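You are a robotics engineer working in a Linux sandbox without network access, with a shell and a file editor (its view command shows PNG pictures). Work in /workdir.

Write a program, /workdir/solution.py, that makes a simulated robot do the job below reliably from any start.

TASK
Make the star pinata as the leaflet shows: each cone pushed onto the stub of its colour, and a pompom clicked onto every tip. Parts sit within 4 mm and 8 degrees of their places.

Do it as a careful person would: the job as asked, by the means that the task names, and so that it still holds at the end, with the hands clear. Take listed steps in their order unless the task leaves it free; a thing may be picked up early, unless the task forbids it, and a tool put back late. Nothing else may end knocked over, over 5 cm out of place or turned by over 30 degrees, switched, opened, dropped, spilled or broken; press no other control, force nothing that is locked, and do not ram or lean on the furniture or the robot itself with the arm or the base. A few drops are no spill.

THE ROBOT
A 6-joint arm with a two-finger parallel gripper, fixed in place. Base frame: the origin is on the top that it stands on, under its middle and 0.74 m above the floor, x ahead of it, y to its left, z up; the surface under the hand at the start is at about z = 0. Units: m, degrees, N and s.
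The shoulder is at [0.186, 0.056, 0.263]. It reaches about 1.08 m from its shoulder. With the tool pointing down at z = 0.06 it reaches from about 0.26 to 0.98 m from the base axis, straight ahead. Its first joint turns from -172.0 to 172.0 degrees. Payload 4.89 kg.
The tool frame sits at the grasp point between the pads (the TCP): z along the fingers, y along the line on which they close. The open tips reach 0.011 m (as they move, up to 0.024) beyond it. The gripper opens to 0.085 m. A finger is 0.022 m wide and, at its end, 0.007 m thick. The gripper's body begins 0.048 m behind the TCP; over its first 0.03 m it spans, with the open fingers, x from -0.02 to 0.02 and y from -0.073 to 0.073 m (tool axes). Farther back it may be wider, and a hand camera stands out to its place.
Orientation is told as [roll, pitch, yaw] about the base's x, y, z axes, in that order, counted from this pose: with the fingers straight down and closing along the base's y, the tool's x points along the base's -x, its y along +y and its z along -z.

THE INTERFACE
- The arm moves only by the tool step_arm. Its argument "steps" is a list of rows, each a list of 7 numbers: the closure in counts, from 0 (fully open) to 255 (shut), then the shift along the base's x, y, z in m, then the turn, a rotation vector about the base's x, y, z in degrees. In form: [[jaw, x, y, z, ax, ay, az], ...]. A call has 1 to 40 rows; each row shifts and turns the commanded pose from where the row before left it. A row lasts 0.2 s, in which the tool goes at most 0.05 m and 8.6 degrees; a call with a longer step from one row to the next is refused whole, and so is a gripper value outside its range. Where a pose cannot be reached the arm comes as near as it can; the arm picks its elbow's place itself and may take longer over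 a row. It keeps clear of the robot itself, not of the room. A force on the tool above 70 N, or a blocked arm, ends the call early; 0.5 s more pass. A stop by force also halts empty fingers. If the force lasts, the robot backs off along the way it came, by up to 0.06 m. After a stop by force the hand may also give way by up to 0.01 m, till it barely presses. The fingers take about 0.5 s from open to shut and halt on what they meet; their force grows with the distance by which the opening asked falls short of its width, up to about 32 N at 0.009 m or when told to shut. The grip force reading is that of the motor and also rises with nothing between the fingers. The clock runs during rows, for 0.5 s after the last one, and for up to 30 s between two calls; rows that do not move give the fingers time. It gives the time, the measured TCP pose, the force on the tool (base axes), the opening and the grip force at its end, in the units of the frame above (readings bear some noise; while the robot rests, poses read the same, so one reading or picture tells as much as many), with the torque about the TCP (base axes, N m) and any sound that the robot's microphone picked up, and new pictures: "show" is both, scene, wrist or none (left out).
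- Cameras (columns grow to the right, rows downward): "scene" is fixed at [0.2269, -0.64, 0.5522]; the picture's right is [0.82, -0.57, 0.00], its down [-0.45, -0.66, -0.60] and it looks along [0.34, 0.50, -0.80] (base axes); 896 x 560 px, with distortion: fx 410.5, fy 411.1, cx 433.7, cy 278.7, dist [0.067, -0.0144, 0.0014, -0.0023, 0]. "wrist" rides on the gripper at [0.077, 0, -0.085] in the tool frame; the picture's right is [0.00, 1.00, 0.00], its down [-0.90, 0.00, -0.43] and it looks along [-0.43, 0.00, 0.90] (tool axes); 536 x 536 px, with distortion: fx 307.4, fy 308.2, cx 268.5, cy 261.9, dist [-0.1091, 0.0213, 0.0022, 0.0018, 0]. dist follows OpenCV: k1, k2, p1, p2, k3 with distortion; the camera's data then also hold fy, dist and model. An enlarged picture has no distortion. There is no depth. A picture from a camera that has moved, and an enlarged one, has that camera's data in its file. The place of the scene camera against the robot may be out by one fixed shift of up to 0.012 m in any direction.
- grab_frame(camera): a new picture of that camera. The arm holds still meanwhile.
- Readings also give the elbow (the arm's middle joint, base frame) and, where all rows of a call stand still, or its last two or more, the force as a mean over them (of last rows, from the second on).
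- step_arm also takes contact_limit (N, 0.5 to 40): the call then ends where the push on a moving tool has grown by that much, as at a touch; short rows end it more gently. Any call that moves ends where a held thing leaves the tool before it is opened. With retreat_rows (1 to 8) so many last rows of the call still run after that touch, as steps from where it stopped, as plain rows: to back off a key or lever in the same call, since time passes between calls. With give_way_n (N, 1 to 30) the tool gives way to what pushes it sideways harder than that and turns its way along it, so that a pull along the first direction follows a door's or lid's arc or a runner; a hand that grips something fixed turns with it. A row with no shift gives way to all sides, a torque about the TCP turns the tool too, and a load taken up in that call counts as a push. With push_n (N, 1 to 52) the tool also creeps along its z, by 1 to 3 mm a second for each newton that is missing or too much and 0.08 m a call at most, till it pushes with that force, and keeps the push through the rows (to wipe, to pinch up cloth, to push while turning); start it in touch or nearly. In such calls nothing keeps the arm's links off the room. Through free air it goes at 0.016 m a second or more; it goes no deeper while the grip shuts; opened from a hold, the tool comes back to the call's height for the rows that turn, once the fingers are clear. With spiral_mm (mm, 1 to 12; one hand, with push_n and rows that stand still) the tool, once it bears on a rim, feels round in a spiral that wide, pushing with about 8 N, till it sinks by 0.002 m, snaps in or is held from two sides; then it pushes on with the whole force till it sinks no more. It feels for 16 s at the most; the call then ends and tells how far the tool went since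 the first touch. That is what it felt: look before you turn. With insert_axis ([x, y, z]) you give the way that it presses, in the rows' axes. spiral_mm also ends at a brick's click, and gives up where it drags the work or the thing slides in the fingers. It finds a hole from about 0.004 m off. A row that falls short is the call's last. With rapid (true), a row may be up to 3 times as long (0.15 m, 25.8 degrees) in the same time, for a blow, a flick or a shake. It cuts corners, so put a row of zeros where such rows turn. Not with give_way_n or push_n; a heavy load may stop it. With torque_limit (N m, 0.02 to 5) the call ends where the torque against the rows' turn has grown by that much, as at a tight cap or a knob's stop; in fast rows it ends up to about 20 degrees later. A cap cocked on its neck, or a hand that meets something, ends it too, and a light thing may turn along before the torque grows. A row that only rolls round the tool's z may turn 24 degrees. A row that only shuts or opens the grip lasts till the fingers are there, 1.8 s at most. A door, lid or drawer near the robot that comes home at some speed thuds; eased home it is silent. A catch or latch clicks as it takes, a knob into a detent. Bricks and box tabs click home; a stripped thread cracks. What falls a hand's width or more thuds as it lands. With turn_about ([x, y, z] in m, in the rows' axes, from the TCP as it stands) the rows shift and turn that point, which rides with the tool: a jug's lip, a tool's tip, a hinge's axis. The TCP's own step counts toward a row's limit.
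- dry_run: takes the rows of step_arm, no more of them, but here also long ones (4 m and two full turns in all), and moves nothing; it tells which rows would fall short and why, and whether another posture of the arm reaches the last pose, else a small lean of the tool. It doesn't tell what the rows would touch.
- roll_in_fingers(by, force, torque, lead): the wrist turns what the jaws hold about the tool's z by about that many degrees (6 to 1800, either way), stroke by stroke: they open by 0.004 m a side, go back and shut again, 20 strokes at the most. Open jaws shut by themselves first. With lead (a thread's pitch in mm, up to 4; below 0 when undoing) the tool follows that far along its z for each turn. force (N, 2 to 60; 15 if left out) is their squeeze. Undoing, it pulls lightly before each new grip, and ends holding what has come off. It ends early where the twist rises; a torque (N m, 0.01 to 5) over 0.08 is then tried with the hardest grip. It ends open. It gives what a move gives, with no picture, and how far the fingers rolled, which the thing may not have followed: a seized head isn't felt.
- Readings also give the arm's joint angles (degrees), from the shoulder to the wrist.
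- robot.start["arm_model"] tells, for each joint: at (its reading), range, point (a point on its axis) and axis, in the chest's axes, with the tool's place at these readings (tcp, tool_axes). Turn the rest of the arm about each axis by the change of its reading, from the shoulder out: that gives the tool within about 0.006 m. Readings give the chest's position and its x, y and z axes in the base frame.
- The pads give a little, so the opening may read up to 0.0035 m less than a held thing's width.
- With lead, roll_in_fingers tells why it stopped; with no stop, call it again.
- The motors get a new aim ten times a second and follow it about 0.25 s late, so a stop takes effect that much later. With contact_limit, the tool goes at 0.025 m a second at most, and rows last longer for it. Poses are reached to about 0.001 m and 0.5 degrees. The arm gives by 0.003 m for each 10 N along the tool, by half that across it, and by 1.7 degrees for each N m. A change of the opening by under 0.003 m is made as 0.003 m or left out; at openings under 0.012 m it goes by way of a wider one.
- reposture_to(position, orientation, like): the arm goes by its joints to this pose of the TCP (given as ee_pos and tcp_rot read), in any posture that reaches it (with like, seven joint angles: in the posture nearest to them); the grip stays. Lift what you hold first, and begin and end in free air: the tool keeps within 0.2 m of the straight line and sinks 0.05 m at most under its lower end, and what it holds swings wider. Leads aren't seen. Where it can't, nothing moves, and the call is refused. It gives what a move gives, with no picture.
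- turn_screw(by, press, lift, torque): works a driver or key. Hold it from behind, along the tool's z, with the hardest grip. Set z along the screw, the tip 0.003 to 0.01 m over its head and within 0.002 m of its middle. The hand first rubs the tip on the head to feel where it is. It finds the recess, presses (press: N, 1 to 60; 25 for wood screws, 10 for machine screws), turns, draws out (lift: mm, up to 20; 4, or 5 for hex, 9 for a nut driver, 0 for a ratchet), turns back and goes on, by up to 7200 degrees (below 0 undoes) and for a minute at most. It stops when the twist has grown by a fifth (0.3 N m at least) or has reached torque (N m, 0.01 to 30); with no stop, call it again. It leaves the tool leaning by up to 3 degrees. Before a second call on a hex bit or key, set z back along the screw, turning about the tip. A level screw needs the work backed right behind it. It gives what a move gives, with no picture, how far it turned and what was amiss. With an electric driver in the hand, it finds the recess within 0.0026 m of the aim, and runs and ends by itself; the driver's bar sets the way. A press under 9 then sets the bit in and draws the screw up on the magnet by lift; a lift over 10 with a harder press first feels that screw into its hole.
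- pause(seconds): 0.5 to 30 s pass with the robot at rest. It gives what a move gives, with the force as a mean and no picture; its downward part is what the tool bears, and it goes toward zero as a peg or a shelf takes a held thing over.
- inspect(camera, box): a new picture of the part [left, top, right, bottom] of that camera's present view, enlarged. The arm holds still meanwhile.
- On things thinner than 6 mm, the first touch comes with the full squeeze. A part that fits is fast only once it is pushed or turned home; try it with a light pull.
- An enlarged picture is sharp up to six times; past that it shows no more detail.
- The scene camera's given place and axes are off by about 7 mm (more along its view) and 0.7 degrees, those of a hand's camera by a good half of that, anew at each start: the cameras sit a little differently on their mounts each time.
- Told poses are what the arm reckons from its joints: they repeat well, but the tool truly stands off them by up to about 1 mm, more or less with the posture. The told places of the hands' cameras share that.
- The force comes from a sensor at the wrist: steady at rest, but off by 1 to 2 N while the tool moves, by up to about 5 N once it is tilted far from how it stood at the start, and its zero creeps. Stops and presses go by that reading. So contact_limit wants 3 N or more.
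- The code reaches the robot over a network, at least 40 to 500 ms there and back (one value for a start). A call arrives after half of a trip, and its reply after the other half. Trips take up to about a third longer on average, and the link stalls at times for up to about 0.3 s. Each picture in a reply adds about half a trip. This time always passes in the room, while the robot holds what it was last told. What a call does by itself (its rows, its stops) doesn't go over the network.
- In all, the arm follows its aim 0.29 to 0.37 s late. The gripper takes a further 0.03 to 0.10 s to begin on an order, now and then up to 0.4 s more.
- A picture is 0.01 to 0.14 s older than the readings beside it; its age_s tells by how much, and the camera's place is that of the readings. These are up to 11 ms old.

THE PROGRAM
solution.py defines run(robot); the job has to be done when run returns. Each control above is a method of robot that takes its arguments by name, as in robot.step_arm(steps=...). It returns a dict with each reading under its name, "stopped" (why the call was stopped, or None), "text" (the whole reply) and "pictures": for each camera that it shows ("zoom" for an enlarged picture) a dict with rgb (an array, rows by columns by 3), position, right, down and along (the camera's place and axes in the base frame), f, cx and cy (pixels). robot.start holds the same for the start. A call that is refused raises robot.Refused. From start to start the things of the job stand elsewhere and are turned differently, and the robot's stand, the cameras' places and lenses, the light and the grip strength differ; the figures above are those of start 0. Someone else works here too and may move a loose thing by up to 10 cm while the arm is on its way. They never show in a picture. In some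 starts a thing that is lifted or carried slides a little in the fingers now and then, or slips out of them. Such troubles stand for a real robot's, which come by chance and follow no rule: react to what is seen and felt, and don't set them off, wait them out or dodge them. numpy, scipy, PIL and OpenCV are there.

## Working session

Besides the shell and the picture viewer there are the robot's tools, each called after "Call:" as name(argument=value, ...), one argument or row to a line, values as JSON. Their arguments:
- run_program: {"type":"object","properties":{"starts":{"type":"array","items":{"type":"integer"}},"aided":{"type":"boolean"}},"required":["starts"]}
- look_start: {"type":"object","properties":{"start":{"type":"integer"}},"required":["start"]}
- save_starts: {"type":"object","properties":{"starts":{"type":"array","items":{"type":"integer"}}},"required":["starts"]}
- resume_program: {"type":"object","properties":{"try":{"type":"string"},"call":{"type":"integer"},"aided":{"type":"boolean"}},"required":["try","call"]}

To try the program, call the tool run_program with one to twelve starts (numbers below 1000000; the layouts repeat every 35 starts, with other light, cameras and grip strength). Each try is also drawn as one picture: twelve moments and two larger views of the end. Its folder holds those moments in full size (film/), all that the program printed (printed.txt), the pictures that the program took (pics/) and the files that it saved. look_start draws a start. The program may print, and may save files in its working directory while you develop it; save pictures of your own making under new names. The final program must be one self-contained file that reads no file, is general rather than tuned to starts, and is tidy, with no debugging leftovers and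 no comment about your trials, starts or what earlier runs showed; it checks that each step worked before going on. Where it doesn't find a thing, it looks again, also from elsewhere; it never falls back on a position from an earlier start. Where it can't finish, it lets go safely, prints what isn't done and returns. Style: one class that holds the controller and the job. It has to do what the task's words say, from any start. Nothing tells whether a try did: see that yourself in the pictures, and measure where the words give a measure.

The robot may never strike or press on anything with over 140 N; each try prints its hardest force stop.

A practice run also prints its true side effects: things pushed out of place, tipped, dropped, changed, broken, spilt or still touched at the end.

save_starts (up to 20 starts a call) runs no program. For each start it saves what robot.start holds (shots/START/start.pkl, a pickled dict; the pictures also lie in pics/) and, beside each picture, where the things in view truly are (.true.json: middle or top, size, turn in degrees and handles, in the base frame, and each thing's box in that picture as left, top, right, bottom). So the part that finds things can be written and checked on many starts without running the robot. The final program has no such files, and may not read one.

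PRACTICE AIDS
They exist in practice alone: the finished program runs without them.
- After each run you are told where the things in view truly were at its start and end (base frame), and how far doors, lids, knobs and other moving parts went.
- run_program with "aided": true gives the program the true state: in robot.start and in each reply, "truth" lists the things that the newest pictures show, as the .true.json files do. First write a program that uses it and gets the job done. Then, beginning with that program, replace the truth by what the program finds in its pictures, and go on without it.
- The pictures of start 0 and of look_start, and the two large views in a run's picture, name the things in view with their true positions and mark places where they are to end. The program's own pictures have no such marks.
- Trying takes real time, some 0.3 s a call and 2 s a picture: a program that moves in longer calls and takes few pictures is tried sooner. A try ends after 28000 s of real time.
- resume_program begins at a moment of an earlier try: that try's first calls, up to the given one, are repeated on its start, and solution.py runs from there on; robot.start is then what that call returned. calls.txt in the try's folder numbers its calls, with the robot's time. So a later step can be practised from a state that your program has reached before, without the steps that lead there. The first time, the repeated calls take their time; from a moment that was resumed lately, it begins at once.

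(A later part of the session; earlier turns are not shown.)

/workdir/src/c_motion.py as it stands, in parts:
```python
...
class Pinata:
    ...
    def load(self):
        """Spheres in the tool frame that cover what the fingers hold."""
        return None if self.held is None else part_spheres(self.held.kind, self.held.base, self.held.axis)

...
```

```bash
cd /workdir && cat src/z_debug.py && cat build.sh && cat tmp/sb.sh && cat tmp/fake.py && ls runs
```

```text
# ---- development layer
import pickle, time, traceback
np.set_printoptions(suppress=True,precision=4,linewidth=170)
LOG=open('log.txt','w'); ME=[None]; COUNT=[0]
def log(*a):
    print('[%.0f]'%ME[0].reading['time'],*a,file=LOG,flush=True)
def mm(v): return (np.asarray(v)*1000).round(1).tolist()
def draw(v,pieces):
    im=v.rgb[:,:,::-1].copy(); im[v.blind]=im[v.blind]//2+30
    for s in pieces: cv2.drawContours(im,cv2.findContours(silhouette(v,s),cv2.RETR_LIST,cv2.CHAIN_APPROX_NONE)[0],-1,(255,255,0),1)
    return im
def snap(tag,v,pieces): cv2.imwrite('v%03d_%s.jpg'%(v.n,tag),draw(v,pieces),[1,80])
_picture=Pinata.picture
def picture(s,*a,**k):
    v=_picture(s,*a,**k); COUNT[0]+=1; v.n=COUNT[0]
    d={k:x for k,x in vars(v).items() if k not in('masks','hue','tone','hand')}; d['blind']=np.packbits(v.blind); d['rgb']=cv2.imencode('.jpg',v.rgb,[1,97,cv2.IMWRITE_JPEG_SAMPLING_FACTOR,cv2.IMWRITE_JPEG_SAMPLING_FACTOR_444])[1]; d['truth']=s.robot.truth
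    d['state']=dict(ball=s.ball and vars(s.ball),leaflet=s.leaflet and vars(s.leaflet),fitted=set(s.fitted),held=s.held and vars(s.held),mount=s.mount,loose=[vars(p) for p in s.loose],width=s.reading['gripper_width'])
    pickle.dump(d,open('v%03d.pkl'%v.n,'wb')); return v
Pinata.picture=picture
_send=Pinata.send
def send(s,rows,**o):
    ok=_send(s,rows,**o)
    if not ok: log('CUT',s.reading['stopped'],[l for l in s.reading['text'].split('\n') if not l.startswith(('ee_','tcp_','wrist_t','joint','elbow','chest','time'))][:6])
    TR.append((s.tcp,np.array(s.reading['wrist_force'])))
    if s.reading.get('heard'): log('heard',s.reading['heard'])
    return ok
Pinata.send=send
_setback=Setback.__init__
def setback(e,*a): _setback(e,*a); log('SETBACK',*a,[f.name+':%d'%f.lineno for f in traceback.extract_stack()[-5:-1]])
Setback.__init__=setback
_init=Pinata.__init__
class Proxy:
    def __init__(p,r): p.r=r; p.n=0; p.truth=None; p.start=r.start; p.Refused=r.Refused
    def __getattr__(p,k):
        def f(**a):
            r=getattr(p.r,k)(**a); p.n+=1; p.truth=r.get('truth'); return r
        return f
def init(s,robot):
    import os
    res=robot.start['time']>0 and pickle.load(open('/workdir/tmp/resume.pkl','rb'))
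    if res: robot.start['pictures']={'wrist':res['lens']}; robot.start={**res['reading'],**robot.start}
    _init(s,Proxy(robot)); ME[0]=s
    if res: s.robot.n=res.pop('n'); COUNT[0]=res.pop('count'); res.pop('reading'); res.pop('aim',0); vars(s).update(res)
_advance=Pinata.advance
def advance(s):
    d={k:v for k,v in vars(s).items() if k!='robot'}; d['n']=s.robot.n; d['count']=COUNT[0]; d['reading']={k:v for k,v in s.reading.items() if k!='pictures'}
    pickle.dump(d,open('s%04d.pkl'%s.robot.n,'wb')); log('---- call',s.robot.n,'fitted',len(s.fitted),'clicked',len(s.clicked)); return _advance(s)
Pinata.advance=advance
Pinata.__init__=init
def wrap(name,before=None,after=None):
    f=getattr(Pinata,name)
    def g(s,*a,**k):
        if before: log(name,before(s,*a,**k))
        r=f(s,*a,**k)
        if after: log(name,'->',after(s,r,*a,**k))
        return r
    setattr(Pinata,name,g)
_fit_piece=fit_piece
def fit_piece(views,solid,pivot,others,spread,reaches):
    r,share=_fit_piece(views,solid,pivot,others,spread,reaches); l=solid.axes.T@(pivot-solid.origin)
    log('  fit_piece',solid.colour,[v.n for v in views],'shift',mm(r.origin+r.axes@l-pivot),'tilt %.1f share %.2f'%(angle_between(r.axes[:,2],solid.axes[:,2]),share))
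    for v in views: snap('piece',v,[r])
    return r,share
_centre=centre_pompom
def centre_pompom(v,solid,reach):
    r,c=_centre(v,solid,reach); log('  rings',v.n,mm((r.origin-solid.origin)@frame_along(r.axes[:,2],v.tool[1][:,1])[:,:2]),'%.2f'%c); snap('piece',v,[r]); return r,c
_examine=examine
def examine(view,part,others):
    global centre_pompom
    c=centre_pompom; centre_pompom=_centre; r,share=_examine(view,part,others); centre_pompom=c
    log('  refit',view.n,mm(r.spot-part.spot),'share %.2f'%share,r.posture,round(r.bearing)); snap('part',view,[part_piece(r)])
    return r,share
_find_leaflet=find_leaflet
def find_leaflet(views,ball,others):
    r=_find_leaflet(views,ball,others)
    if r:
        A=turn('z',r.bearing); e=np.linspace(r.foot+A@(.21,.1485,0),r.foot+A@(-.21,.1485,0),99)
        log('  leaflet',[v.n for v in views],mm(r.foot[:2]),'%.1f share %.2f score %.0f d %.3f'%(r.bearing,r.share,r.score,np.linalg.norm((e-SHOULDER)[:,:2],axis=1).min()))
        for v in views: snap('leaf',v,leaflet_pieces(r))
    return r
wrap('find_room',after=lambda s,r:('leaflet',s.leaflet.foot[:2].round(3),round(s.leaflet.bearing),len(s.loose),s.missing()))
wrap('ease_aside',after=lambda s,r,l:mm(s.tcp))
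wrap('calibrate',after=lambda s,r:(mm(s.mount[:3]),s.mount[3:].round(2)))
wrap('look_at_ball',after=lambda s,r:(r.n,mm(s.ball.centre[:2]),round(float(s.ball.bearing)%360,1),snap('ball',r,ball_pieces(s.ball,s.fitted)) or len(s.loose)))
wrap('pick',before=lambda s,p,h:(p.kind,p.colour,p.posture,mm(p.spot),h.lean),after=lambda s,r,p,h:(s.reading['gripper_width'],s.reading['grip_force']))
wrap('fit',before=lambda s,stub:(s.held.kind,stub)); wrap('set_down',before=lambda s,*a:a); wrap('survey',before=lambda s,e:s.missing()[:3])
wrap('click',before=lambda s,stub:(stub,s.overshoot)); wrap('move_ball',before=lambda s:'',after=lambda s,r:(r,mm(s.ball.centre[:2]),round(s.ball.bearing%360)))
_rest=Pinata.rest; TR=[]
def rest(s): F=_rest(s); TR[:]=[(s.tcp,F)]; return F
Pinata.rest=rest
_slide=Pinata.slide_on
def slide_on(s,tcp,axes,seat,limit,pat):
    TR.clear(); d,st=_slide(s,tcp,axes,seat,limit,pat); F0=TR[0][1]
    A=level_frame(seat.axis); log('  slide %.1f/%.1f'%(d*1e3,seat.depth*1e3),'end(h,v)',mm((s.tcp-tcp)@A[:,:2]),' '.join('%.0f(%.1f,%.1f):%.1f(%.1f,%.1f)'%(*(1e3*(p-tcp)@A*(1,1,-1))[[2,0,1]],*((F-F0)@A)[[2,0,1]]) for p,F in TR if np.linalg.norm(F-F0)>1.0)); return d,st
Pinata.slide_on=slide_on
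_check=Pinata.check_star
def check_star(s,v):
    f=set(s.fitted); _check(s,v)
    if f!=s.fitted: log('STRUCK OFF',f-s.fitted)
Pinata.check_star=check_star
_run=run
def run(robot):
    t=time.process_time(); open('t0.txt','w').write(str(time.time()))
    try: _run(robot)
    finally:
        s=ME[0]; L=open('log.txt').read(); print('fitted',len(s.fitted),'clicked',len(s.clicked),'setbacks',L.count('SETBACK'),'pics',COUNT[0],'cpu %.0f'%(time.process_time()-t))
#!/bin/bash
# ./build.sh [extra files...]
cd /workdir; cat src/a_head.py src/b_vision.py src/c_motion.py src/d_plan.py src/e_look.py src/f_job.py "$@" > solution.py; python -m py_compile solution.py && wc -l solution.py
#!/bin/bash
# setbacks of runs
for r in "$@"; do echo "== $r"; grep "SETBACK\|STRUCK\|CUT\|move_ball ->" $r/log.txt | sed "s/'g:[0-9]*', //g; s/'advance:[0-9]*', //g; s/'make:[0-9]*', //; s/SETBACK //; s/'wrist_force.*grip_force: [0-9.]*', //" | cut -c1-150; done
exec(open('tmp/dev.py').read())
exec(''.join(open(f'src/{n}.py').read() for n in('a_head','b_vision','c_motion','d_plan','e_look','f_job')))
def fake(st,LF):
    s=Pinata(Record(start=pickle.load(open(f'shots/{st}/start.pkl','rb')))); t=L[st][0]; s.ball=ball_at([*t['centre'][:2],t['yaw']]); s.leaflet=LF and Record(**LF[st])
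    s.loose=[resting(q['name'].split()[1],{'gold':'yellow'}.get(q['name'].split()[0],q['name'].split()[0]),q['centre'],'upright') for q in L[st][1:]]; return s
003_start7
004_start7
005_start28
006_start28
007_start28
007_start8
008_start28
009_start28
010_start28
011_start28
012_start28
013_start28
014_start28
015_start28
016_start15
016_start17
016_start22
016_start30
016_start8
017_start22
018_start22
019_start22
020_start33
020_start5
020_start9
021_start21
022_start21
023_start21
024_start0
024_start1
024_start2
024_start3
024_start4
024_start6
025_start33
025_start5
025_start9
026_start40
026_start42
026_start43
026_start44
026_start45
026_start46
027_start46
028_start46
```

```bash
cd /workdir && tmp/sb.sh runs/026_start42; cut -c1-210 runs/026_start42/log.txt | grep -v "fit_piece\|rings\|slide\|refit" | awk 'NR>=1' | sed -n '1,400p' | tail -n 230
```

```text
== runs/026_start42
[123] move_ball -> (True, [606.0, -376.2], 177)
[371] move_ball -> (True, [586.6, -376.2], 178)
[461] there is no free way for the arm ['fit:1422', 'measure_seat:1387', 'travel:970']
[542] CUT stopped in row 1: the arm was blocked (upper arm on something outside); the commanded pose is now the measured one ['the upper arm leant on 
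[542] the hand was stopped on its way in ['fetch:1590', 'pick:1296', 'settle:877']
[584] CUT stopped in row 16: the force on the tool changed by as much as was asked; the commanded pose now lies on the row's line, as far along as the
[907] the pompom is not where it was ['fetch:1590', 'pick:1287']
[1259] CUT stopped in row 16: the force on the tool changed by as much as was asked; the commanded pose now lies on the row's line, as far along as th
[1609] CUT stopped in row 2: the held thing left the tool; the commanded pose is now the measured one ['hardest press of base, trunk or arm so far: 68
[1610] the pompom does not lie in the fingers as it should ['fetch:1590', 'pick:1308', 'measure_held:1331']
[1616] no pompom can be reached ['fetch:1585', 'choose:1552']
[1906] CUT stopped in row 22: the held thing left the tool; the commanded pose is now the measured one ['hardest press of base, trunk or arm so far: 6
[1906] the arm was stopped on its way ['fetch:1593', 'set_down:1356', 'travel:986']
[1912] there is no room for the hand ['fit:1421', 'best_way:1023']
[1916] there is no room for the hand ['fit:1421', 'best_way:1023']
[1920] there is no room for the hand ['fit:1421', 'best_way:1023']
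[2775] CUT stopped in row 16: the force on the tool changed by as much as was asked; the commanded pose now lies on the row's line, as far along as th
[2816] CUT stopped in row 16: the force on the tool changed by as much as was asked; the commanded pose now lies on the row's line, as far along as th
[2898] CUT stopped in row 16: the force on the tool changed by as much as was asked; the commanded pose now lies on the row's line, as far along as th
[3136] CUT stopped in row 11: the force on the tool changed by as much as was asked; the commanded pose now lies on the row's line, as far along as th
[3289] CUT stopped in row 16: the force on the tool changed by as much as was asked; the commanded pose now lies on the row's line, as far along as th
[3523] CUT stopped in row 16: the force on the tool changed by as much as was asked; the commanded pose now lies on the row's line, as far along as th
[3807] CUT stopped in row 9: the held thing left the tool; the commanded pose is now the measured one ['hardest press of base, trunk or arm so far: 68
[3807] the arm was stopped on its way ['fetch:1593', 'set_down:1356', 'travel:986']
[3813] there is no room for the hand ['fit:1421', 'best_way:1023']
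[3817] there is no room for the hand ['fit:1421', 'best_way:1023']
[3821] there is no room for the hand ['fit:1421', 'best_way:1023']
[1546] pick -> (0.0236, 15.8)
[1546] set_down ('blue',)
[1554] ---- call 1161 fitted 13 clicked 5
[1560] look_at_ball -> (207, [592.6, -396.5], 180.6, 2)
[1564] pick ('pompom', 'white', 'upright', [841.5, -215.7], 18)
[1577] pick -> (0.0236, 16.1)
[1577] set_down ('blue',)
[1585] ---- call 1184 fitted 13 clicked 5
[1591] look_at_ball -> (212, [592.7, -396.1], 180.6, 2)
[1596] pick ('pompom', 'white', 'upright', [845.2, -212.7], 18)
[1609] CUT stopped in row 2: the held thing left the tool; the commanded pose is now the measured one ['wrist_force: [-1.3, 1.4, 0.4]', 'gripper_width: 0.0187', 'grip_force: 0.0', 'hardest press of base, trunk 
[1610] SETBACK the pompom does not lie in the fingers as it should ['fetch:1590', 'g:1677', 'pick:1308', 'measure_held:1331']
[1610] ---- call 1205 fitted 13 clicked 5
[1616] look_at_ball -> (217, [592.6, -396.1], 180.5, 1)
[1616] SETBACK no pompom can be reached ['advance:1670', 'advance:1577', 'fetch:1585', 'choose:1552']
[1616] ---- call 1210 fitted 13 clicked 5
[1621] look_at_ball -> (219, [592.8, -396.1], 180.6, 2)
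[1626] pick ('pompom', 'white', 'upright', [860.5, -205.3], 18)
[1639] pick -> (0.0236, 15.9)
[1639] set_down ('blue',)
[1648] ---- call 1232 fitted 13 clicked 5
[1654] look_at_ball -> (224, [592.6, -396.4], 180.6, 2)
[1658] pick ('pompom', 'white', 'upright', [866.4, -224.0], 18)
[1673] pick -> (0.0236, 16.2)
[1673] set_down ('blue',)
[1681] ---- call 1254 fitted 13 clicked 5
[1687] look_at_ball -> (229, [592.8, -396.2], 180.6, 2)
[1691] pick ('pompom', 'white', 'upright', [865.3, -228.5], 18)
[1702] pick -> (0.0239, 16.1)
[1702] set_down ('blue',)
[1712] ---- call 1275 fitted 13 clicked 5
[1718] look_at_ball -> (234, [592.8, -396.3], 180.6, 2)
[1723] pick ('pompom', 'white', 'upright', [867.6, -237.0], 18)
[1736] pick -> (0.0236, 18.0)
[1736] set_down ('blue',)
[1744] ---- call 1300 fitted 13 clicked 5
[1750] look_at_ball -> (239, [593.0, -396.5], 180.6, 2)
[1754] pick ('pompom', 'white', 'upright', [871.6, -232.0], 18)
[1768] pick -> (0.0236, 16.5)
[1768] set_down ('blue',)
[1776] ---- call 1325 fitted 13 clicked 5
[1782] look_at_ball -> (244, [592.7, -396.4], 180.6, 2)
[1786] pick ('pompom', 'white', 'upright', [874.5, -229.0], 18)
[1800] pick -> (0.0239, 15.5)
[1800] set_down ('blue',)
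[1808] ---- call 1346 fitted 13 clicked 5
[1814] look_at_ball -> (249, [593.0, -396.2], 180.6, 2)
[1818] pick ('pompom', 'white', 'upright', [876.7, -234.2], 18)
[1833] pick -> (0.0239, 16.0)
[1833] set_down ('blue',)
[1841] ---- call 1368 fitted 13 clicked 5
[1847] look_at_ball -> (254, [592.6, -396.5], 180.6, 2)
[1851] pick ('pompom', 'white', 'upright', [879.0, -230.4], 18)
[1862] pick -> (0.0236, 17.8)
[1862] set_down ('blue',)
[1873] ---- call 1390 fitted 13 clicked 5
[1880] look_at_ball -> (259, [592.9, -396.4], 180.5, 2)
[1884] pick ('pompom', 'white', 'upright', [862.3, -226.1], 18)
[1901] pick -> (0.0239, 16.6)
[1901] set_down ('blue',)
[1906] CUT stopped in row 22: the held thing left the tool; the commanded pose is now the measured one ['wrist_force: [-1.0, 0.7, -0.8]', 'gripper_width: 0.0196', 'grip_force: 0.1', 'hardest press of base, trun
[1906] SETBACK the arm was stopped on its way ['fetch:1593', 'g:1677', 'set_down:1356', 'travel:986']
[1906] ---- call 1412 fitted 13 clicked 5
[1912] look_at_ball -> (264, [593.1, -396.5], 180.6, 1)
[1912] fit ('pompom', 'blue')
[1912] SETBACK there is no room for the hand ['advance:1573', 'g:1677', 'fit:1421', 'best_way:1023']
[1912] ---- call 1417 fitted 13 clicked 5
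[1916] look_at_ball -> (266, [593.2, -396.3], 180.6, 1)
[1916] fit ('pompom', 'blue')
[1916] SETBACK there is no room for the hand ['advance:1573', 'g:1677', 'fit:1421', 'best_way:1023']
[1916] ---- call 1422 fitted 13 clicked 5
[1920] look_at_ball -> (268, [592.9, -396.3], 180.6, 1)
[1920] fit ('pompom', 'blue')
[1920] SETBACK there is no room for the hand ['advance:1573', 'g:1677', 'fit:1421', 'best_way:1023']
[1920] ---- call 1427 fitted 13 clicked 5
[1920] set_down ()
[1937] look_at_ball -> (270, [593.3, -396.3], 180.6, 1)
[1937] survey [('pompom', 'white')]
[1945] pick ('pompom', 'white', 'upright', [868.2, -223.8], 18)
[1960] pick -> (0.0239, 15.8)
[1960] set_down ('blue',)
[1968] ---- call 1459 fitted 13 clicked 5
[1975] look_at_ball -> (276, [593.0, -396.1], 180.6, 2)
[1975] survey []
[1984] pick ('pompom', 'white', 'upright', [869.0, -229.2], 18)
[2000] pick -> (0.0236, 15.4)
[2000] set_down ('blue',)
[2015] ---- call 1484 fitted 13 clicked 5
[2022] look_at_ball -> (282, [593.2, -396.1], 180.6, 2)
[2022] survey []
[2030] pick ('pompom', 'white', 'upright', [872.1, -226.6], 18)
[2042] pick -> (0.0239, 16.0)
[2042] set_down ('blue',)
[2050] ---- call 1510 fitted 13 clicked 5
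[2056] look_at_ball -> (288, [592.8, -396.1], 180.6, 2)
[2056] survey []
[2065] pick ('pompom', 'white', 'upright', [874.6, -230.8], 18)
[2086] pick -> (0.0236, 16.4)
[2086] set_down ('blue',)
[2097] ---- call 1539 fitted 13 clicked 5
[2103] look_at_ball -> (294, [592.9, -396.6], 180.5, 2)
[2103] survey []
[2110] pick ('pompom', 'white', 'upright', [869.5, -229.0], 18)
[2124] pick -> (0.0236, 16.5)
[2124] set_down ('blue',)
[2139] ---- call 1567 fitted 13 clicked 5
[2144] look_at_ball -> (300, [592.9, -396.1], 180.6, 2)
[2144] survey []
[2154] pick ('pompom', 'white', 'upright', [863.8, -226.7], 18)
[2172] pick -> (0.0236, 16.2)
[2172] set_down ('blue',)
[2184] ---- call 1595 fitted 13 clicked 5
[2190] look_at_ball -> (306, [592.8, -396.4], 180.6, 2)
[2190] survey []
[2198] pick ('pompom', 'white', 'upright', [864.8, -236.0], 18)
[2212] pick -> (0.0236, 15.7)
[2212] set_down ('blue',)
[2223] ---- call 1623 fitted 13 clicked 5
[2229] look_at_ball -> (312, [592.9, -396.7], 180.5, 2)
[2229] survey []
[2237] pick ('pompom', 'white', 'upright', [870.2, -233.3], 18)
[2250] pick -> (0.0236, 16.4)
[2250] set_down ('blue',)
[2258] ---- call 1649 fitted 13 clicked 5
[2264] look_at_ball -> (318, [592.7, -396.1], 180.5, 2)
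[2264] survey []
[2274] pick ('pompom', 'white', 'upright', [874.2, -229.4], 18)
[2287] pick -> (0.0236, 15.4)
[2287] set_down ('blue',)
[2296] ---- call 1677 fitted 13 clicked 5
[2301] look_at_ball -> (324, [592.7, -396.3], 180.6, 2)
[2301] survey []
[2310] pick ('pompom', 'white', 'upright', [878.1, -246.8], 18)
[2321] pick -> (0.0236, 16.4)
[2321] set_down ('blue',)
[2335] ---- call 1702 fitted 13 clicked 5
[2341] look_at_ball -> (330, [592.6, -396.2], 180.6, 2)
[2341] survey []
[2351] pick ('pompom', 'white', 'upright', [877.6, -241.6], 18)
[2368] pick -> (0.0236, 15.6)
[2368] set_down ('blue',)
[2378] ---- call 1727 fitted 13 clicked 5
[2384] look_at_ball -> (336, [592.9, -396.5], 180.6, 2)
[2384] survey []
[2391] pick ('pompom', 'white', 'upright', [880.7, -238.6], 18)
[2407] pick -> (0.0236, 15.6)
[2407] set_down ('blue',)
[2420] ---- call 1751 fitted 13 clicked 5
[2425] look_at_ball -> (342, [592.8, -396.7], 180.6, 2)
[2425] survey []
[2433] pick ('pompom', 'white', 'upright', [879.8, -246.9], 18)
[2443] pick -> (0.0239, 15.7)
[2443] set_down ('blue',)
[2452] ---- call 1775 fitted 13 clicked 5
[2458] look_at_ball -> (348, [592.6, -396.5], 180.6, 2)
[2458] survey []
[2466] pick ('pompom', 'white', 'upright', [876.9, -243.8], 18)
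[2481] pick -> (0.0239, 16.4)
[2481] set_down ('blue',)
[2490] ---- call 1803 fitted 13 clicked 5
[2496] look_at_ball -> (354, [592.9, -396.3], 180.6, 2)
[2496] survey []
[2504] pick ('pompom', 'white', 'upright', [875.3, -240.1], 18)
[2518] pick -> (0.0239, 15.7)
[2518] set_down ('blue',)
[2526] ---- call 1831 fitted 13 clicked 5
[2532] look_at_ball -> (360, [592.8, -396.4], 180.6, 2)
[2532] survey []
[2540] pick ('pompom', 'white', 'upright', [877.5, -236.0], 18)
[2552] pick -> (0.0239, 16.0)
[2552] set_down ('blue',)
[2563] ---- call 1856 fitted 13 clicked 5
[2570] look_at_ball -> (366, [593.1, -396.3], 180.5, 2)
[2570] survey []
[2579] pick ('pompom', 'white', 'upright', [880.4, -230.5], 18)
[2598] pick -> (0.0236, 15.8)
[2598] set_down ('blue',)
[2606] ---- call 1884 fitted 13 clicked 5
[2612] look_at_ball -> (372, [592.8, -396.2], 180.6, 2)
[2612] survey []
[2620] pick ('pompom', 'white', 'upright', [863.9, -229.3], 18)
[2633] pick -> (0.0239, 15.8)
[2633] set_down ('blue',)
[2645] ---- call 1911 fitted 13 clicked 5
[2651] look_at_ball -> (378, [593.0, -396.4], 180.5, 2)
[2651] survey []
[2660] pick ('pompom', 'white', 'upright', [866.0, -222.6], 18)
[2677] pick -> (0.0236, 18.1)
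[2677] set_down ('blue',)
[2689] ---- call 1939 fitted 13 clicked 5
[2695] look_at_ball -> (384, [592.7, -395.8], 180.6, 2)
[2695] survey []
[2704] pick ('pompom', 'white', 'upright', [850.6, -218.5], 18)
[2723] pick -> (0.0236, 16.5)
[2723] set_down ('blue',)
[2734] ---- call 1967 fitted 13 clicked 5
[2740] look_at_ball -> (390, [593.0, -396.0], 180.6, 2)
[2740] survey []
[2749] pick ('pompom', 'white', 'upright', [855.3, -214.7], 18)
[2767] pick -> (0.0236, 17.9)
[2767] set_down ('blue',)
[2775] CUT stopped in row 16: the force on the tool changed by as much as was asked; the commanded pose now lies on the row's line, as far along as the tool got ['wrist_force: [-0.4, 0.9, 0.8]', 'gripper_width:
[2778] ---- call 1995 fitted 13 clicked 5
[2784] look_at_ball -> (396, [592.8, -396.0], 180.6, 2)
[2784] survey []
[2794] pick ('pompom', 'white', 'upright', [837.7, -211.4], 18)
[2811] pick -> (0.0236, 18.1)
[2811] set_down ('blue',)
[2816] CUT stopped in row 16: the force on the tool changed by as much as was asked; the commanded pose now lies on the row's line, as far along as the tool got ['wrist_force: [-0.8, 1.4, 1.7]', 'gripper_width:
[2819] ---- call 2023 fitted 13 clicked 5
[2825] look_at_ball -> (402, [592.9, -396.0], 180.5, 2)
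[2825] survey []
[2835] pick ('pompom', 'white', 'upright', [843.3, -212.2], 18)
[2851] pick -> (0.0236, 18.3)
[2851] set_down ('blue',)
[2861] ---- call 2051 fitted 13 clicked 5
[2867] look_at_ball -> (408, [592.8, -396.6], 180.6, 2)
[2867] survey []
[2875] pick ('pompom', 'white', 'upright', [845.6, -216.9], 18)
[2890] pick -> (0.0236, 16.4)
[2890] set_down ('blue',)
[2898] CUT stopped in row 16: the force on the tool changed by as much as was asked; the commanded pose now lies on the row's line, as far along as the tool got ['wrist_force: [-0.4, 0.4, -0.3]', 'gripper_width
[2901] ---- call 2079 fitted 13 clicked 5
[2907] look_at_ball -> (414, [592.8, -396.0], 180.5, 2)
[2907] survey []
[2917] pick ('pompom', 'white', 'upright', [849.2, -211.7], 18)
[2931] pick -> (0.0236, 17.3)
[2931] set_down ('blue',)
[2942] ---- call 2107 fitted 13 clicked 5
[2948] look_at_ball -> (420, [592.6, -396.5], 180.6, 2)
```

```bash
cd /workdir && grep -n "CUT" runs/026_start42/log.txt | head -1 | cut -c1-700; cut -c1-170 runs/026_start42/log.txt | grep -v "fit_piece\|rings\|slide\|refit\|----" | sed -n '1,125p'; cat tmp/map2.py; ls runs/026_start42 | grep -v "^v\|^s[0-9]"
```

```text
76:[542] CUT stopped in row 1: the arm was blocked (upper arm on something outside); the commanded pose is now the measured one ['wrist_force: [-0.1, -1.1, -2.9]', 'gripper_width: 0.058', 'grip_force: 0.1', 'the upper arm leant on something, up to 68 N', 'hardest press of base, trunk or arm so far: 68 N', 'stops so far: 1']
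[12]   leaflet [1, 2, 3] [561.4, -141.5] 352.3 share 0.63 score 62 d 0.315
[12] ease_aside -> [145.7, -329.1, 601.4]
[12] survey [('cone', 'purple'), ('cone', 'green'), ('cone', 'red')]
[38]   leaflet [4, 5, 6, 7, 8] [564.9, -144.6] -7.5 share 0.67 score 88 d 0.317
[38]   leaflet [4, 5, 6, 7, 8] [564.9, -144.6] -7.5 share 0.67 score 88 d 0.317
[45]   leaflet [9, 10] [567.7, -138.3] 352.5 share 0.66 score 73 d 0.321
[45] find_room -> ('leaflet', array([ 0.568, -0.138]), 353, 15, [])
[50] look_at_ball -> (12, [645.8, -414.8], 186.2, 15)
[92] calibrate -> ([0.3, 1.9, -3.8], array([ 0.17,  0.02, -0.3 ]))
[99] look_at_ball -> (23, [646.0, -416.2], 186.5, 15)
[99] move_ball 
[123] move_ball -> (True, [606.0, -376.2], 177)
[128] look_at_ball -> (26, [607.0, -376.8], 176.9, 15)
[132] pick ('cone', 'purple', 'upright', [362.9, -262.4], 52)
[143] pick -> (0.04, 11.9)
[143] fit ('cone', 'purple')
[198] look_at_ball -> (34, [606.9, -376.2], 176.9, 14)
[202] pick ('cone', 'red', 'upright', [876.1, -407.0], 43)
[220] pick -> (0.04, 9.7)
[220] fit ('cone', 'red')
[279] look_at_ball -> (42, [606.8, -376.5], 177.1, 13)
[284] pick ('cone', 'green', 'upright', [973.1, -383.3], 34)
[295] pick -> (0.04, 12.0)
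[295] fit ('cone', 'green')
[354] look_at_ball -> (50, [606.6, -376.2], 177.8, 12)
[354] move_ball 
[371] move_ball -> (True, [586.6, -376.2], 178)
[376] look_at_ball -> (53, [587.9, -377.7], 177.3, 12)
[380] pick ('cone', 'orange', 'upright', [445.3, -386.5], 52)
[390] pick -> (0.0396, 9.9)
[390] fit ('cone', 'orange')
[443] look_at_ball -> (61, [587.8, -377.2], 178.0, 11)
[447] pick ('cone', 'yellow', 'upright', [501.9, -302.1], 52)
[461] pick -> (0.0392, 9.7)
[461] fit ('cone', 'yellow')
[461] SETBACK there is no free way for the arm ['g:1677', 'fit:1422', 'measure_seat:1387', 'travel:970']
[474] look_at_ball -> (66, [587.9, -377.0], 178.0, 10)
[474] fit ('cone', 'yellow')
[527] look_at_ball -> (71, [587.6, -377.2], 177.9, 10)
[532] pick ('cone', 'blue', 'upright', [1012.6, -299.0], 34)
[542] CUT stopped in row 1: the arm was blocked (upper arm on something outside); the commanded pose is now the measured one ['wrist_force: [-0.1, -1.1, -2.9]', 'gripper_
[542] SETBACK the hand was stopped on its way in ['fetch:1590', 'g:1677', 'pick:1296', 'settle:877']
[552] look_at_ball -> (75, [587.8, -377.3], 177.9, 10)
[557] pick ('cone', 'blue', 'upright', [1013.2, -299.1], 34)
[570] pick -> (0.04, 12.6)
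[570] set_down ('blue',)
[584] CUT stopped in row 16: the force on the tool changed by as much as was asked; the commanded pose now lies on the row's line, as far along as the tool got ['wrist_fo
[593] look_at_ball -> (80, [587.7, -376.8], 177.9, 10)
[598] pick ('cone', 'blue', 'upright', [944.2, -275.3], 43)
[611] pick -> (0.04, 12.1)
[611] fit ('cone', 'blue')
[670] look_at_ball -> (88, [587.5, -376.1], 177.7, 9)
[675] pick ('rosette', 'yellow', 'upright', [254.8, -526.5], 0)
[688] pick -> (0.0547, 26.1)
[688] fit ('rosette', 'pink')
[750] look_at_ball -> (96, [587.3, -376.0], 177.7, 8)
[753] pick ('cone', 'pink', 'upright', [793.9, -392.9], 52)
[763] pick -> (0.04, 10.2)
[763] fit ('cone', 'pink')
[812] look_at_ball -> (104, [587.2, -376.2], 177.7, 7)
[816] pick ('pompom', 'white', 'upright', [335.8, -456.0], 42)
[830] pick -> (0.0239, 15.7)
[830] fit ('pompom', 'pink')
[869] look_at_ball -> (112, [587.6, -376.4], 177.7, 6)
[869] click ('pink', 0.006)
[889] heard snap
[895] look_at_ball -> (114, [587.5, -376.1], 177.7, 6)
[899] pick ('pompom', 'white', 'upright', [762.9, -285.8], 42)
[907] SETBACK the pompom is not where it was ['advance:1577', 'fetch:1590', 'g:1677', 'pick:1287']
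[914] look_at_ball -> (118, [587.3, -376.2], 177.7, 5)
[914] pick ('pompom', 'white', 'upright', [810.1, -495.8], 42)
[930] pick -> (0.0236, 15.9)
[930] fit ('pompom', 'red')
[977] look_at_ball -> (125, [587.3, -376.4], 177.7, 4)
[977] click ('red', 0.006)
[988] heard snap
[994] look_at_ball -> (127, [596.3, -376.9], 177.6, 4)
[999] pick ('pompom', 'white', 'upright', [106.5, -311.5], 52)
[1015] pick -> (0.0236, 18.0)
[1015] fit ('pompom', 'purple')
[1056] look_at_ball -> (135, [596.5, -376.5], 177.5, 3)
[1056] click ('purple', 0.006)
[1066] heard snap
[1071] look_at_ball -> (137, [601.9, -386.2], 177.1, 3)
[1076] pick ('pompom', 'white', 'upright', [264.6, -257.1], 52)
[1092] pick -> (0.0239, 15.9)
[1092] fit ('pompom', 'green')
[1135] look_at_ball -> (145, [601.4, -385.9], 177.2, 2)
[1135] click ('green', 0.006)
[1144] heard snap
[1150] look_at_ball -> (147, [589.0, -403.8], 179.9, 3)
[1154] pick ('pompom', 'white', 'upright', [772.0, -382.0], 42)
[1171] pick -> (0.0236, 16.6)
[1171] fit ('pompom', 'yellow')
[1218] look_at_ball -> (155, [589.2, -403.9], 180.0, 2)
[1218] click ('yellow', 0.006)
[1228] heard snap
[1234] look_at_ball -> (157, [592.7, -396.4], 180.5, 2)
[1239] pick ('pompom', 'white', 'upright', [841.1, -222.7], 18)
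[1254] pick -> (0.0236, 17.9)
[1254] set_down ('blue',)
[1259] CUT stopped in row 16: the force on the tool changed by as much as was asked; the commanded pose now lies on the row's line, as far along as the tool got ['wrist_f
[1268] look_at_ball -> (162, [592.7, -396.2], 180.6, 2)
[1273] pick ('pompom', 'white', 'upright', [845.4, -222.8], 18)
[1288] pick -> (0.0239, 15.6)
[1288] set_down ('blue',)
[1302] look_at_ball -> (167, [592.4, -396.1], 180.6, 2)
[1306] pick ('pompom', 'white', 'upright', [849.0, -219.2], 18)
[1320] pick -> (0.0236, 15.8)
[1320] set_down ('blue',)
[1335] look_at_ball -> (172, [592.6, -396.2], 180.6, 2)
[1339] pick ('pompom', 'white', 'upright', [852.7, -215.7], 18)
[1352] pick -> (0.0236, 16.2)
[1352] set_down ('blue',)
[1367] look_at_ball -> (177, [592.6, -396.2], 180.6, 2)
[1372] pick ('pompom', 'white', 'upright', [836.9, -212.6], 18)
[1384] pick -> (0.0236, 16.1)
[1384] set_down ('blue',)
[1398] look_at_ball -> (182, [592.6, -396.1], 180.6, 2)
[1403] pick ('pompom', 'white', 'upright', [842.1, -211.8], 18)
[1417] pick -> (0.0236, 15.8)
[1417] set_down ('blue',)
[1431] look_at_ball -> (187, [592.6, -396.3], 180.6, 2)
[1436] pick ('pompom', 'white', 'upright', [846.2, -209.1], 18)
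[1449] pick -> (0.0236, 15.4)
exec(open('tmp/fake.py').read())
LF=pickle.load(open('tmp/leaflets.pkl','rb')); ims=[]
for st in map(int,sys.argv[1:]):
    s=fake(st,LF); im=np.full((500,500,3),255,'u1'); P=lambda p:(int(250-p[1]*260),int(330-p[0]*260))
    cv2.circle(im,P(SHOULDER),int(.22*260),(0,0,255)); cv2.circle(im,P(POLE),10,(0,0,0),-1); cv2.circle(im,P(s.ball.centre),int(.056*260),(255,0,0),2)
    for p in s.loose: cv2.circle(im,P(p.spot),4,(0,150,0) if p.kind=='cone' else (150,150,150),-1)
    A=turn('z',s.leaflet.bearing); c=[s.leaflet.foot+A@v for v in ((-.21,0,0),(.21,0,0),(.21,.1485,0),(-.21,.1485,0))]
    cv2.polylines(im,[np.array([P(x) for x in c])],True,(0,0,0)); cv2.line(im,P(c[2]),P(c[3]),(0,0,255),2)
    side,elbow,wrist,link,tcp,axes=arm_frames(s.joints); h=SHOULDER+.14*side; cv2.circle(im,P(h),int(.08*260),(200,0,200)); cv2.line(im,P(SHOULDER),P(tcp),(200,0,200))
    e=np.linspace(c[2],c[3],50); d=np.linalg.norm((e-SHOULDER)[:,:2],axis=1)
    cv2.putText(im,'%d d=%.3f b=%.0f q1=%.0f'%(st,d.min(),bearing_of(e[d.argmin()]-SHOULDER),s.joints[0]),(5,20),0,.7,(0,0,0),2); ims.append(im)
sheet(ims,3,500)
for st in range(35):
    l=Record(**LF[st]); A=turn('z',l.bearing); e=np.linspace(l.foot+A@(.21,.1485,0),l.foot+A@(-.21,.1485,0),50); d=np.linalg.norm((e-SHOULDER)[:,:2],axis=1); print(st,round(d.min(),2),end=' | ')
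calls.txt
film
film.png
log.txt
pics
printed.txt
solution.py
t0.txt
```

```bash
cd /workdir && ls shots/7/pics; python - <<'E'
import json,glob,pickle
d=json.load(open(glob.glob('shots/7/pics/*scene*.true.json')[0]))
print(type(d), len(d))
for t in (d if isinstance(d,list) else d.get('things',d)): print(str(t)[:260])
E
cat runs/026_start42/printed.txt | cut -c1-400 | head -20; cat tmp/dev.py
```

```text
000_scene.json
000_scene.png
000_scene.true.json
000_wrist.json
000_wrist.png
000_wrist.true.json
<class 'dict'> 2
{'name': 'pinata ball', 'centre': [0.644, -0.414, 0.092], 'size': [0.154, 0.143, 0.183], 'yaw': -173.0, 'tilt': 0, 'foot_top_z': [0.0, 0.183], 'box': [510, 256, 605, 355]}
{'name': 'red cone', 'centre': [0.874, -0.407, 0.05], 'size': [0.041, 0.041, 0.099], 'yaw': 58.0, 'tilt': 0, 'foot_top_z': [0.0, 0.099], 'box': [646, 272, 689, 309]}
{'name': 'yellow cone', 'centre': [0.5, -0.3, 0.05], 'size': [0.041, 0.041, 0.099], 'yaw': -96.0, 'tilt': 0, 'foot_top_z': [0.0, 0.099], 'box': [438, 258, 461, 295]}
{'name': 'blue cone', 'centre': [1.011, -0.299, 0.05], 'size': [0.041, 0.041, 0.099], 'yaw': 137.0, 'tilt': 0, 'foot_top_z': [0.0, 0.099], 'box': [687, 206, 732, 247]}
{'name': 'orange cone', 'centre': [0.444, -0.386, 0.05], 'size': [0.041, 0.041, 0.099], 'yaw': 40.0, 'tilt': 0, 'foot_top_z': [0.0, 0.099], 'box': [418, 310, 442, 344]}
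{'name': 'green cone', 'centre': [0.971, -0.383, 0.05], 'size': [0.041, 0.041, 0.099], 'yaw': 23.0, 'tilt': 0, 'foot_top_z': [0.0, 0.099], 'box': [689, 250, 737, 288]}
{'name': 'purple cone', 'centre': [0.362, -0.261, 0.05], 'size': [0.041, 0.041, 0.099], 'yaw': -22.0, 'tilt': 0, 'foot_top_z': [0.0, 0.099], 'box': [363, 252, 387, 291]}
{'name': 'pink cone', 'centre': [0.792, -0.392, 0.05], 'size': [0.041, 0.041, 0.099], 'yaw': 78.0, 'tilt': 0, 'foot_top_z': [0.0, 0.099], 'box': [601, 273, 638, 310]}
{'name': 'gold rosette', 'centre': [0.254, -0.525, 0.005], 'size': [0.055, 0.055, 0.009], 'yaw': -141.0, 'tilt': 0, 'foot_top_z': [0.0, 0.009], 'box': [311, 417, 350, 459]}
{'name': 'white pompom', 'centre': [0.264, -0.254, 0.013], 'size': [0.024, 0.024, 0.026], 'yaw': -126.0, 'tilt': 0, 'foot_top_z': [0.0, 0.026], 'box': [314, 276, 330, 293]}
{'name': 'white pompom', 'centre': [0.335, -0.454, 0.013], 'size': [0.024, 0.024, 0.026], 'yaw': 105.0, 'tilt': 0, 'foot_top_z': [0.0, 0.026], 'box': [366, 371, 383, 390]}
{'name': 'white pompom', 'centre': [0.107, -0.308, 0.013], 'size': [0.024, 0.024, 0.026], 'yaw': 2.0, 'tilt': 0, 'foot_top_z': [0.0, 0.026], 'box': [223, 318, 243, 336]}
{'name': 'white pompom', 'centre': [0.761, -0.286, 0.013], 'size': [0.024, 0.024, 0.026], 'yaw': -64.0, 'tilt': 0, 'foot_top_z': [0.0, 0.026], 'box': [570, 243, 587, 260]}
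{'name': 'white pompom', 'centre': [0.808, -0.494, 0.013], 'size': [0.024, 0.024, 0.026], 'yaw': 60.0, 'tilt': 0, 'foot_top_z': [0.0, 0.026], 'box': [639, 338, 660, 357]}
{'name': 'white pompom', 'centre': [0.99, -0.479, 0.013], 'size': [0.024, 0.024, 0.026], 'yaw': -31.0, 'tilt': 0, 'foot_top_z': [0.0, 0.026], 'box': [731, 310, 755, 329]}
{'name': 'white pompom', 'centre': [0.839, -0.223, 0.013], 'size': [0.024, 0.024, 0.026], 'yaw': 51.0, 'tilt': 0, 'foot_top_z': [0.0, 0.026], 'box': [595, 211, 612, 227]}
Not finished, as there is no room for the hand. Not done: pompom on blue, pompom on orange
fitted 13 clicked 5 setbacks 13 pics 556 cpu 154
import pickle,glob,sys,time,numpy as np,cv2
np.set_printoptions(suppress=True,precision=4,linewidth=170)
L=pickle.load(open('/workdir/tmp/layouts.pkl','rb'))
def proj(p,X):
    A=np.c_[p['right'],p['down'],p['along']]; d=(np.array(X,float).reshape(-1,3)-p['position'])@A
    K=np.array([[p['f'],0,p['cx']],[0,p.get('fy',p['f']),p['cy']],[0,0,1]])
    u=cv2.projectPoints(d,np.zeros(3),np.zeros(3),K,np.array(p.get('dist',[0]*5),float))[0][:,0]
    u[(d[:,2]<0.01)|(np.abs(d[:,:2]).max(1)>1.2*d[:,2])]=-99; return u
def raw_view(p):
    rgb=p['rgb']; f=p['f']; c=np.array([p['cx'],p['cy']])
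    if 'dist' in p:
        K=np.array([[p['f'],0,p['cx']],[0,p['fy'],p['cy']],[0,0,1]]); f=0.92*f; N=np.array([[f,0,c[0]],[0,f,c[1]],[0,0,1]])
        rgb=cv2.undistort(rgb,K,np.array(p['dist'],float),None,N)
    return Record(rgb=rgb,f=f,centre=c,eye=np.array(p['position']),axes=np.c_[p['right'],p['down'],p['along']])
def truth_pieces(T):
    out=[]
    for t in T:
        c=np.array(t['centre']); n=t['name'].split()
        if n[-1]=='ball':
            c[2]=BALL_HEIGHT; A=turn('z',t['yaw']); out+=[piece('sphere',None,c,A),piece('foot','foot',c,A),piece('top stub','pink stub',c,A)]+[piece('side stub',k+' stub',c,A@frame_along(direction(b,STUB_RISE))) for k,b in STUB_BEARING.items()]
        elif len(n)>1: out.append(piece(n[1],n[0],c*[1,1,0],np.eye(3)))
    return out
def tool_of(r): return np.array(r['ee_pos']),Rotation.from_euler('xyz',r['tcp_rot'],degrees=True).as_matrix()@TOOL_DOWN
def balance(st): return TABLE_TINT*130
def full_view(p,r,bal=None,margin=None):
    v=raw_view(p); v.tool=tool_of(r); v.told=(v.eye,v.axes)
    v.blind=hidden_by_hand(v,r['gripper_width'],margin or (0.006 if 'dist' in p else 0.0015))|(v.rgb.max(-1)==0)*('dist' in p)
    sm=cv2.GaussianBlur(v.rgb.astype('f4'),(0,0),.7); v.table=table_colour(v.rgb,v.blind,TABLE_TINT*130 if bal is None else bal); v.masks,v.hue=colour_masks(sm,v.table); v.tone=np.sqrt(sm); return v
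def draw(v,pieces,k=1):
    im=cv2.resize(v.rgb[:,:,::-1],None,fx=k,fy=k,interpolation=cv2.INTER_CUBIC); w=Record(**vars(v)); w.rgb=im; w.f=v.f*k; w.centre=(v.centre+.5)*k-.5
    for s in pieces: cv2.drawContours(im,cv2.findContours(silhouette(w,s),cv2.RETR_LIST,cv2.CHAIN_APPROX_NONE)[0],-1,(255,255,0),1)
    return im
def load_view(fn):
    d=pickle.load(open(fn,'rb')); st=d.pop('state'); v=Record(**d); v.rgb=cv2.imdecode(v.rgb,1); v.blind=np.unpackbits(v.blind)[:536*536].reshape(536,536)>0
    sm=cv2.GaussianBlur(v.rgb.astype('f4'),(0,0),.7); v.masks,v.hue=colour_masks(sm,v.table); v.tone=np.sqrt(sm)
    v.s=Record(**{k:(Record(**x) if isinstance(x,dict) else [Record(**p) for p in x] if isinstance(x,list) else x) for k,x in st.items()}); return v
def sheet(ims,cols,size,fn='tmp/a.png'):
    ims=[cv2.resize(i,(size,size*i.shape[0]//i.shape[1]),interpolation=cv2.INTER_AREA) for i in ims]; ims+=[ims[0]*0]*(-len(ims)%cols)
    cv2.imwrite(fn,np.vstack([np.hstack(ims[k:k+cols]) for k in range(0,len(ims),cols)]))
```

```bash
cd /workdir && python - <<'E'
import glob,pickle
for r in sorted(glob.glob('runs/024_*')+glob.glob('runs/025_*')):
    names=set()
    for f in sorted(glob.glob(r+'/v0[01]*.pkl')):
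        d=pickle.load(open(f,'rb'))
        for t in d['truth'] or []:
            if 'cone' not in t['name'] and 'pompom' not in t['name'] and t['name'] not in names: names.add(t['name']); print(r,f[-8:],str(t)[:300])
E
grep -n "542\.\|54[0-3]" runs/026_start42/calls.txt | head
```

```text
runs/024_start0 v001.pkl {'name': 'pinata ball', 'centre': [0.53, -0.23, 0.092], 'size': [0.154, 0.143, 0.183], 'yaw': -163.0, 'tilt': 0, 'foot_top_z': [0.0, 0.183]}
runs/024_start0 v001.pkl {'name': 'gold rosette', 'centre': [0.569, -0.532, 0.005], 'size': [0.055, 0.055, 0.009], 'yaw': 81.0, 'tilt': 0, 'foot_top_z': [0.0, 0.009]}
runs/024_start1 v001.pkl {'name': 'pinata ball', 'centre': [0.523, -0.483, 0.092], 'size': [0.154, 0.143, 0.183], 'yaw': -45.0, 'tilt': 0, 'foot_top_z': [0.0, 0.183]}
runs/024_start1 v001.pkl {'name': 'gold rosette', 'centre': [0.486, -0.732, 0.005], 'size': [0.055, 0.055, 0.009], 'yaw': 118.0, 'tilt': 0, 'foot_top_z': [0.0, 0.009]}
runs/024_start2 v001.pkl {'name': 'pinata ball', 'centre': [0.583, 0.071, 0.092], 'size': [0.154, 0.143, 0.183], 'yaw': 58.0, 'tilt': 0, 'foot_top_z': [0.0, 0.183]}
runs/024_start2 v001.pkl {'name': 'gold rosette', 'centre': [0.467, -0.057, 0.005], 'size': [0.055, 0.055, 0.009], 'yaw': -72.0, 'tilt': 0, 'foot_top_z': [0.0, 0.009]}
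runs/024_start3 v001.pkl {'name': 'pinata ball', 'centre': [0.675, -0.062, 0.092], 'size': [0.154, 0.143, 0.183], 'yaw': 27.0, 'tilt': 0, 'foot_top_z': [0.0, 0.183]}
runs/024_start3 v001.pkl {'name': 'gold rosette', 'centre': [0.911, -0.219, 0.005], 'size': [0.055, 0.055, 0.009], 'yaw': 0.0, 'tilt': 0, 'foot_top_z': [0.0, 0.009]}
runs/024_start4 v001.pkl {'name': 'pinata ball', 'centre': [0.338, -0.456, 0.092], 'size': [0.154, 0.143, 0.183], 'yaw': 3.0, 'tilt': 0, 'foot_top_z': [0.0, 0.183]}
runs/024_start4 v001.pkl {'name': 'gold rosette', 'centre': [0.178, -0.731, 0.005], 'size': [0.055, 0.055, 0.009], 'yaw': -89.0, 'tilt': 0, 'foot_top_z': [0.0, 0.009]}
runs/024_start6 v001.pkl {'name': 'pinata ball', 'centre': [0.452, -0.23, 0.092], 'size': [0.154, 0.143, 0.183], 'yaw': 69.0, 'tilt': 0, 'foot_top_z': [0.0, 0.183]}
runs/024_start6 v001.pkl {'name': 'gold rosette', 'centre': [0.232, -0.387, 0.005], 'size': [0.055, 0.055, 0.009], 'yaw': 139.0, 'tilt': 0, 'foot_top_z': [0.0, 0.009]}
runs/025_start33 v001.pkl {'name': 'pinata ball', 'centre': [0.502, -0.273, 0.092], 'size': [0.154, 0.143, 0.183], 'yaw': -102.0, 'tilt': 0, 'foot_top_z': [0.0, 0.183]}
runs/025_start33 v001.pkl {'name': 'gold rosette', 'centre': [0.415, -0.462, 0.005], 'size': [0.055, 0.055, 0.009], 'yaw': 61.0, 'tilt': 0, 'foot_top_z': [0.0, 0.009]}
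runs/025_start5 v001.pkl {'name': 'pinata ball', 'centre': [0.509, -0.278, 0.092], 'size': [0.154, 0.143, 0.183], 'yaw': 1.0, 'tilt': 0, 'foot_top_z': [0.0, 0.183]}
runs/025_start5 v001.pkl {'name': 'gold rosette', 'centre': [0.326, -0.332, 0.005], 'size': [0.055, 0.055, 0.009], 'yaw': 94.0, 'tilt': 0, 'foot_top_z': [0.0, 0.009]}
runs/025_start9 v001.pkl {'name': 'pinata ball', 'centre': [0.534, -0.27, 0.092], 'size': [0.154, 0.143, 0.183], 'yaw': -176.0, 'tilt': 0, 'foot_top_z': [0.0, 0.183]}
runs/025_start9 v001.pkl {'name': 'gold rosette', 'centre': [0.257, -0.249, 0.005], 'size': [0.055, 0.055, 0.009], 'yaw': -94.0, 'tilt': 0, 'foot_top_z': [0.0, 0.009]}
388:388 540.1 s step_arm
389:389 542.0 s step_arm
390:390 542.8 s step_arm
540:540 747.1 s step_arm
541:541 748.2 s pause
542:542 748.3 s grab_frame
543:543 749.5 s pause
1151:1151 1540.2 s step_arm
1152:1152 1541.1 s step_arm
1153:1153 1541.9 s step_arm
```

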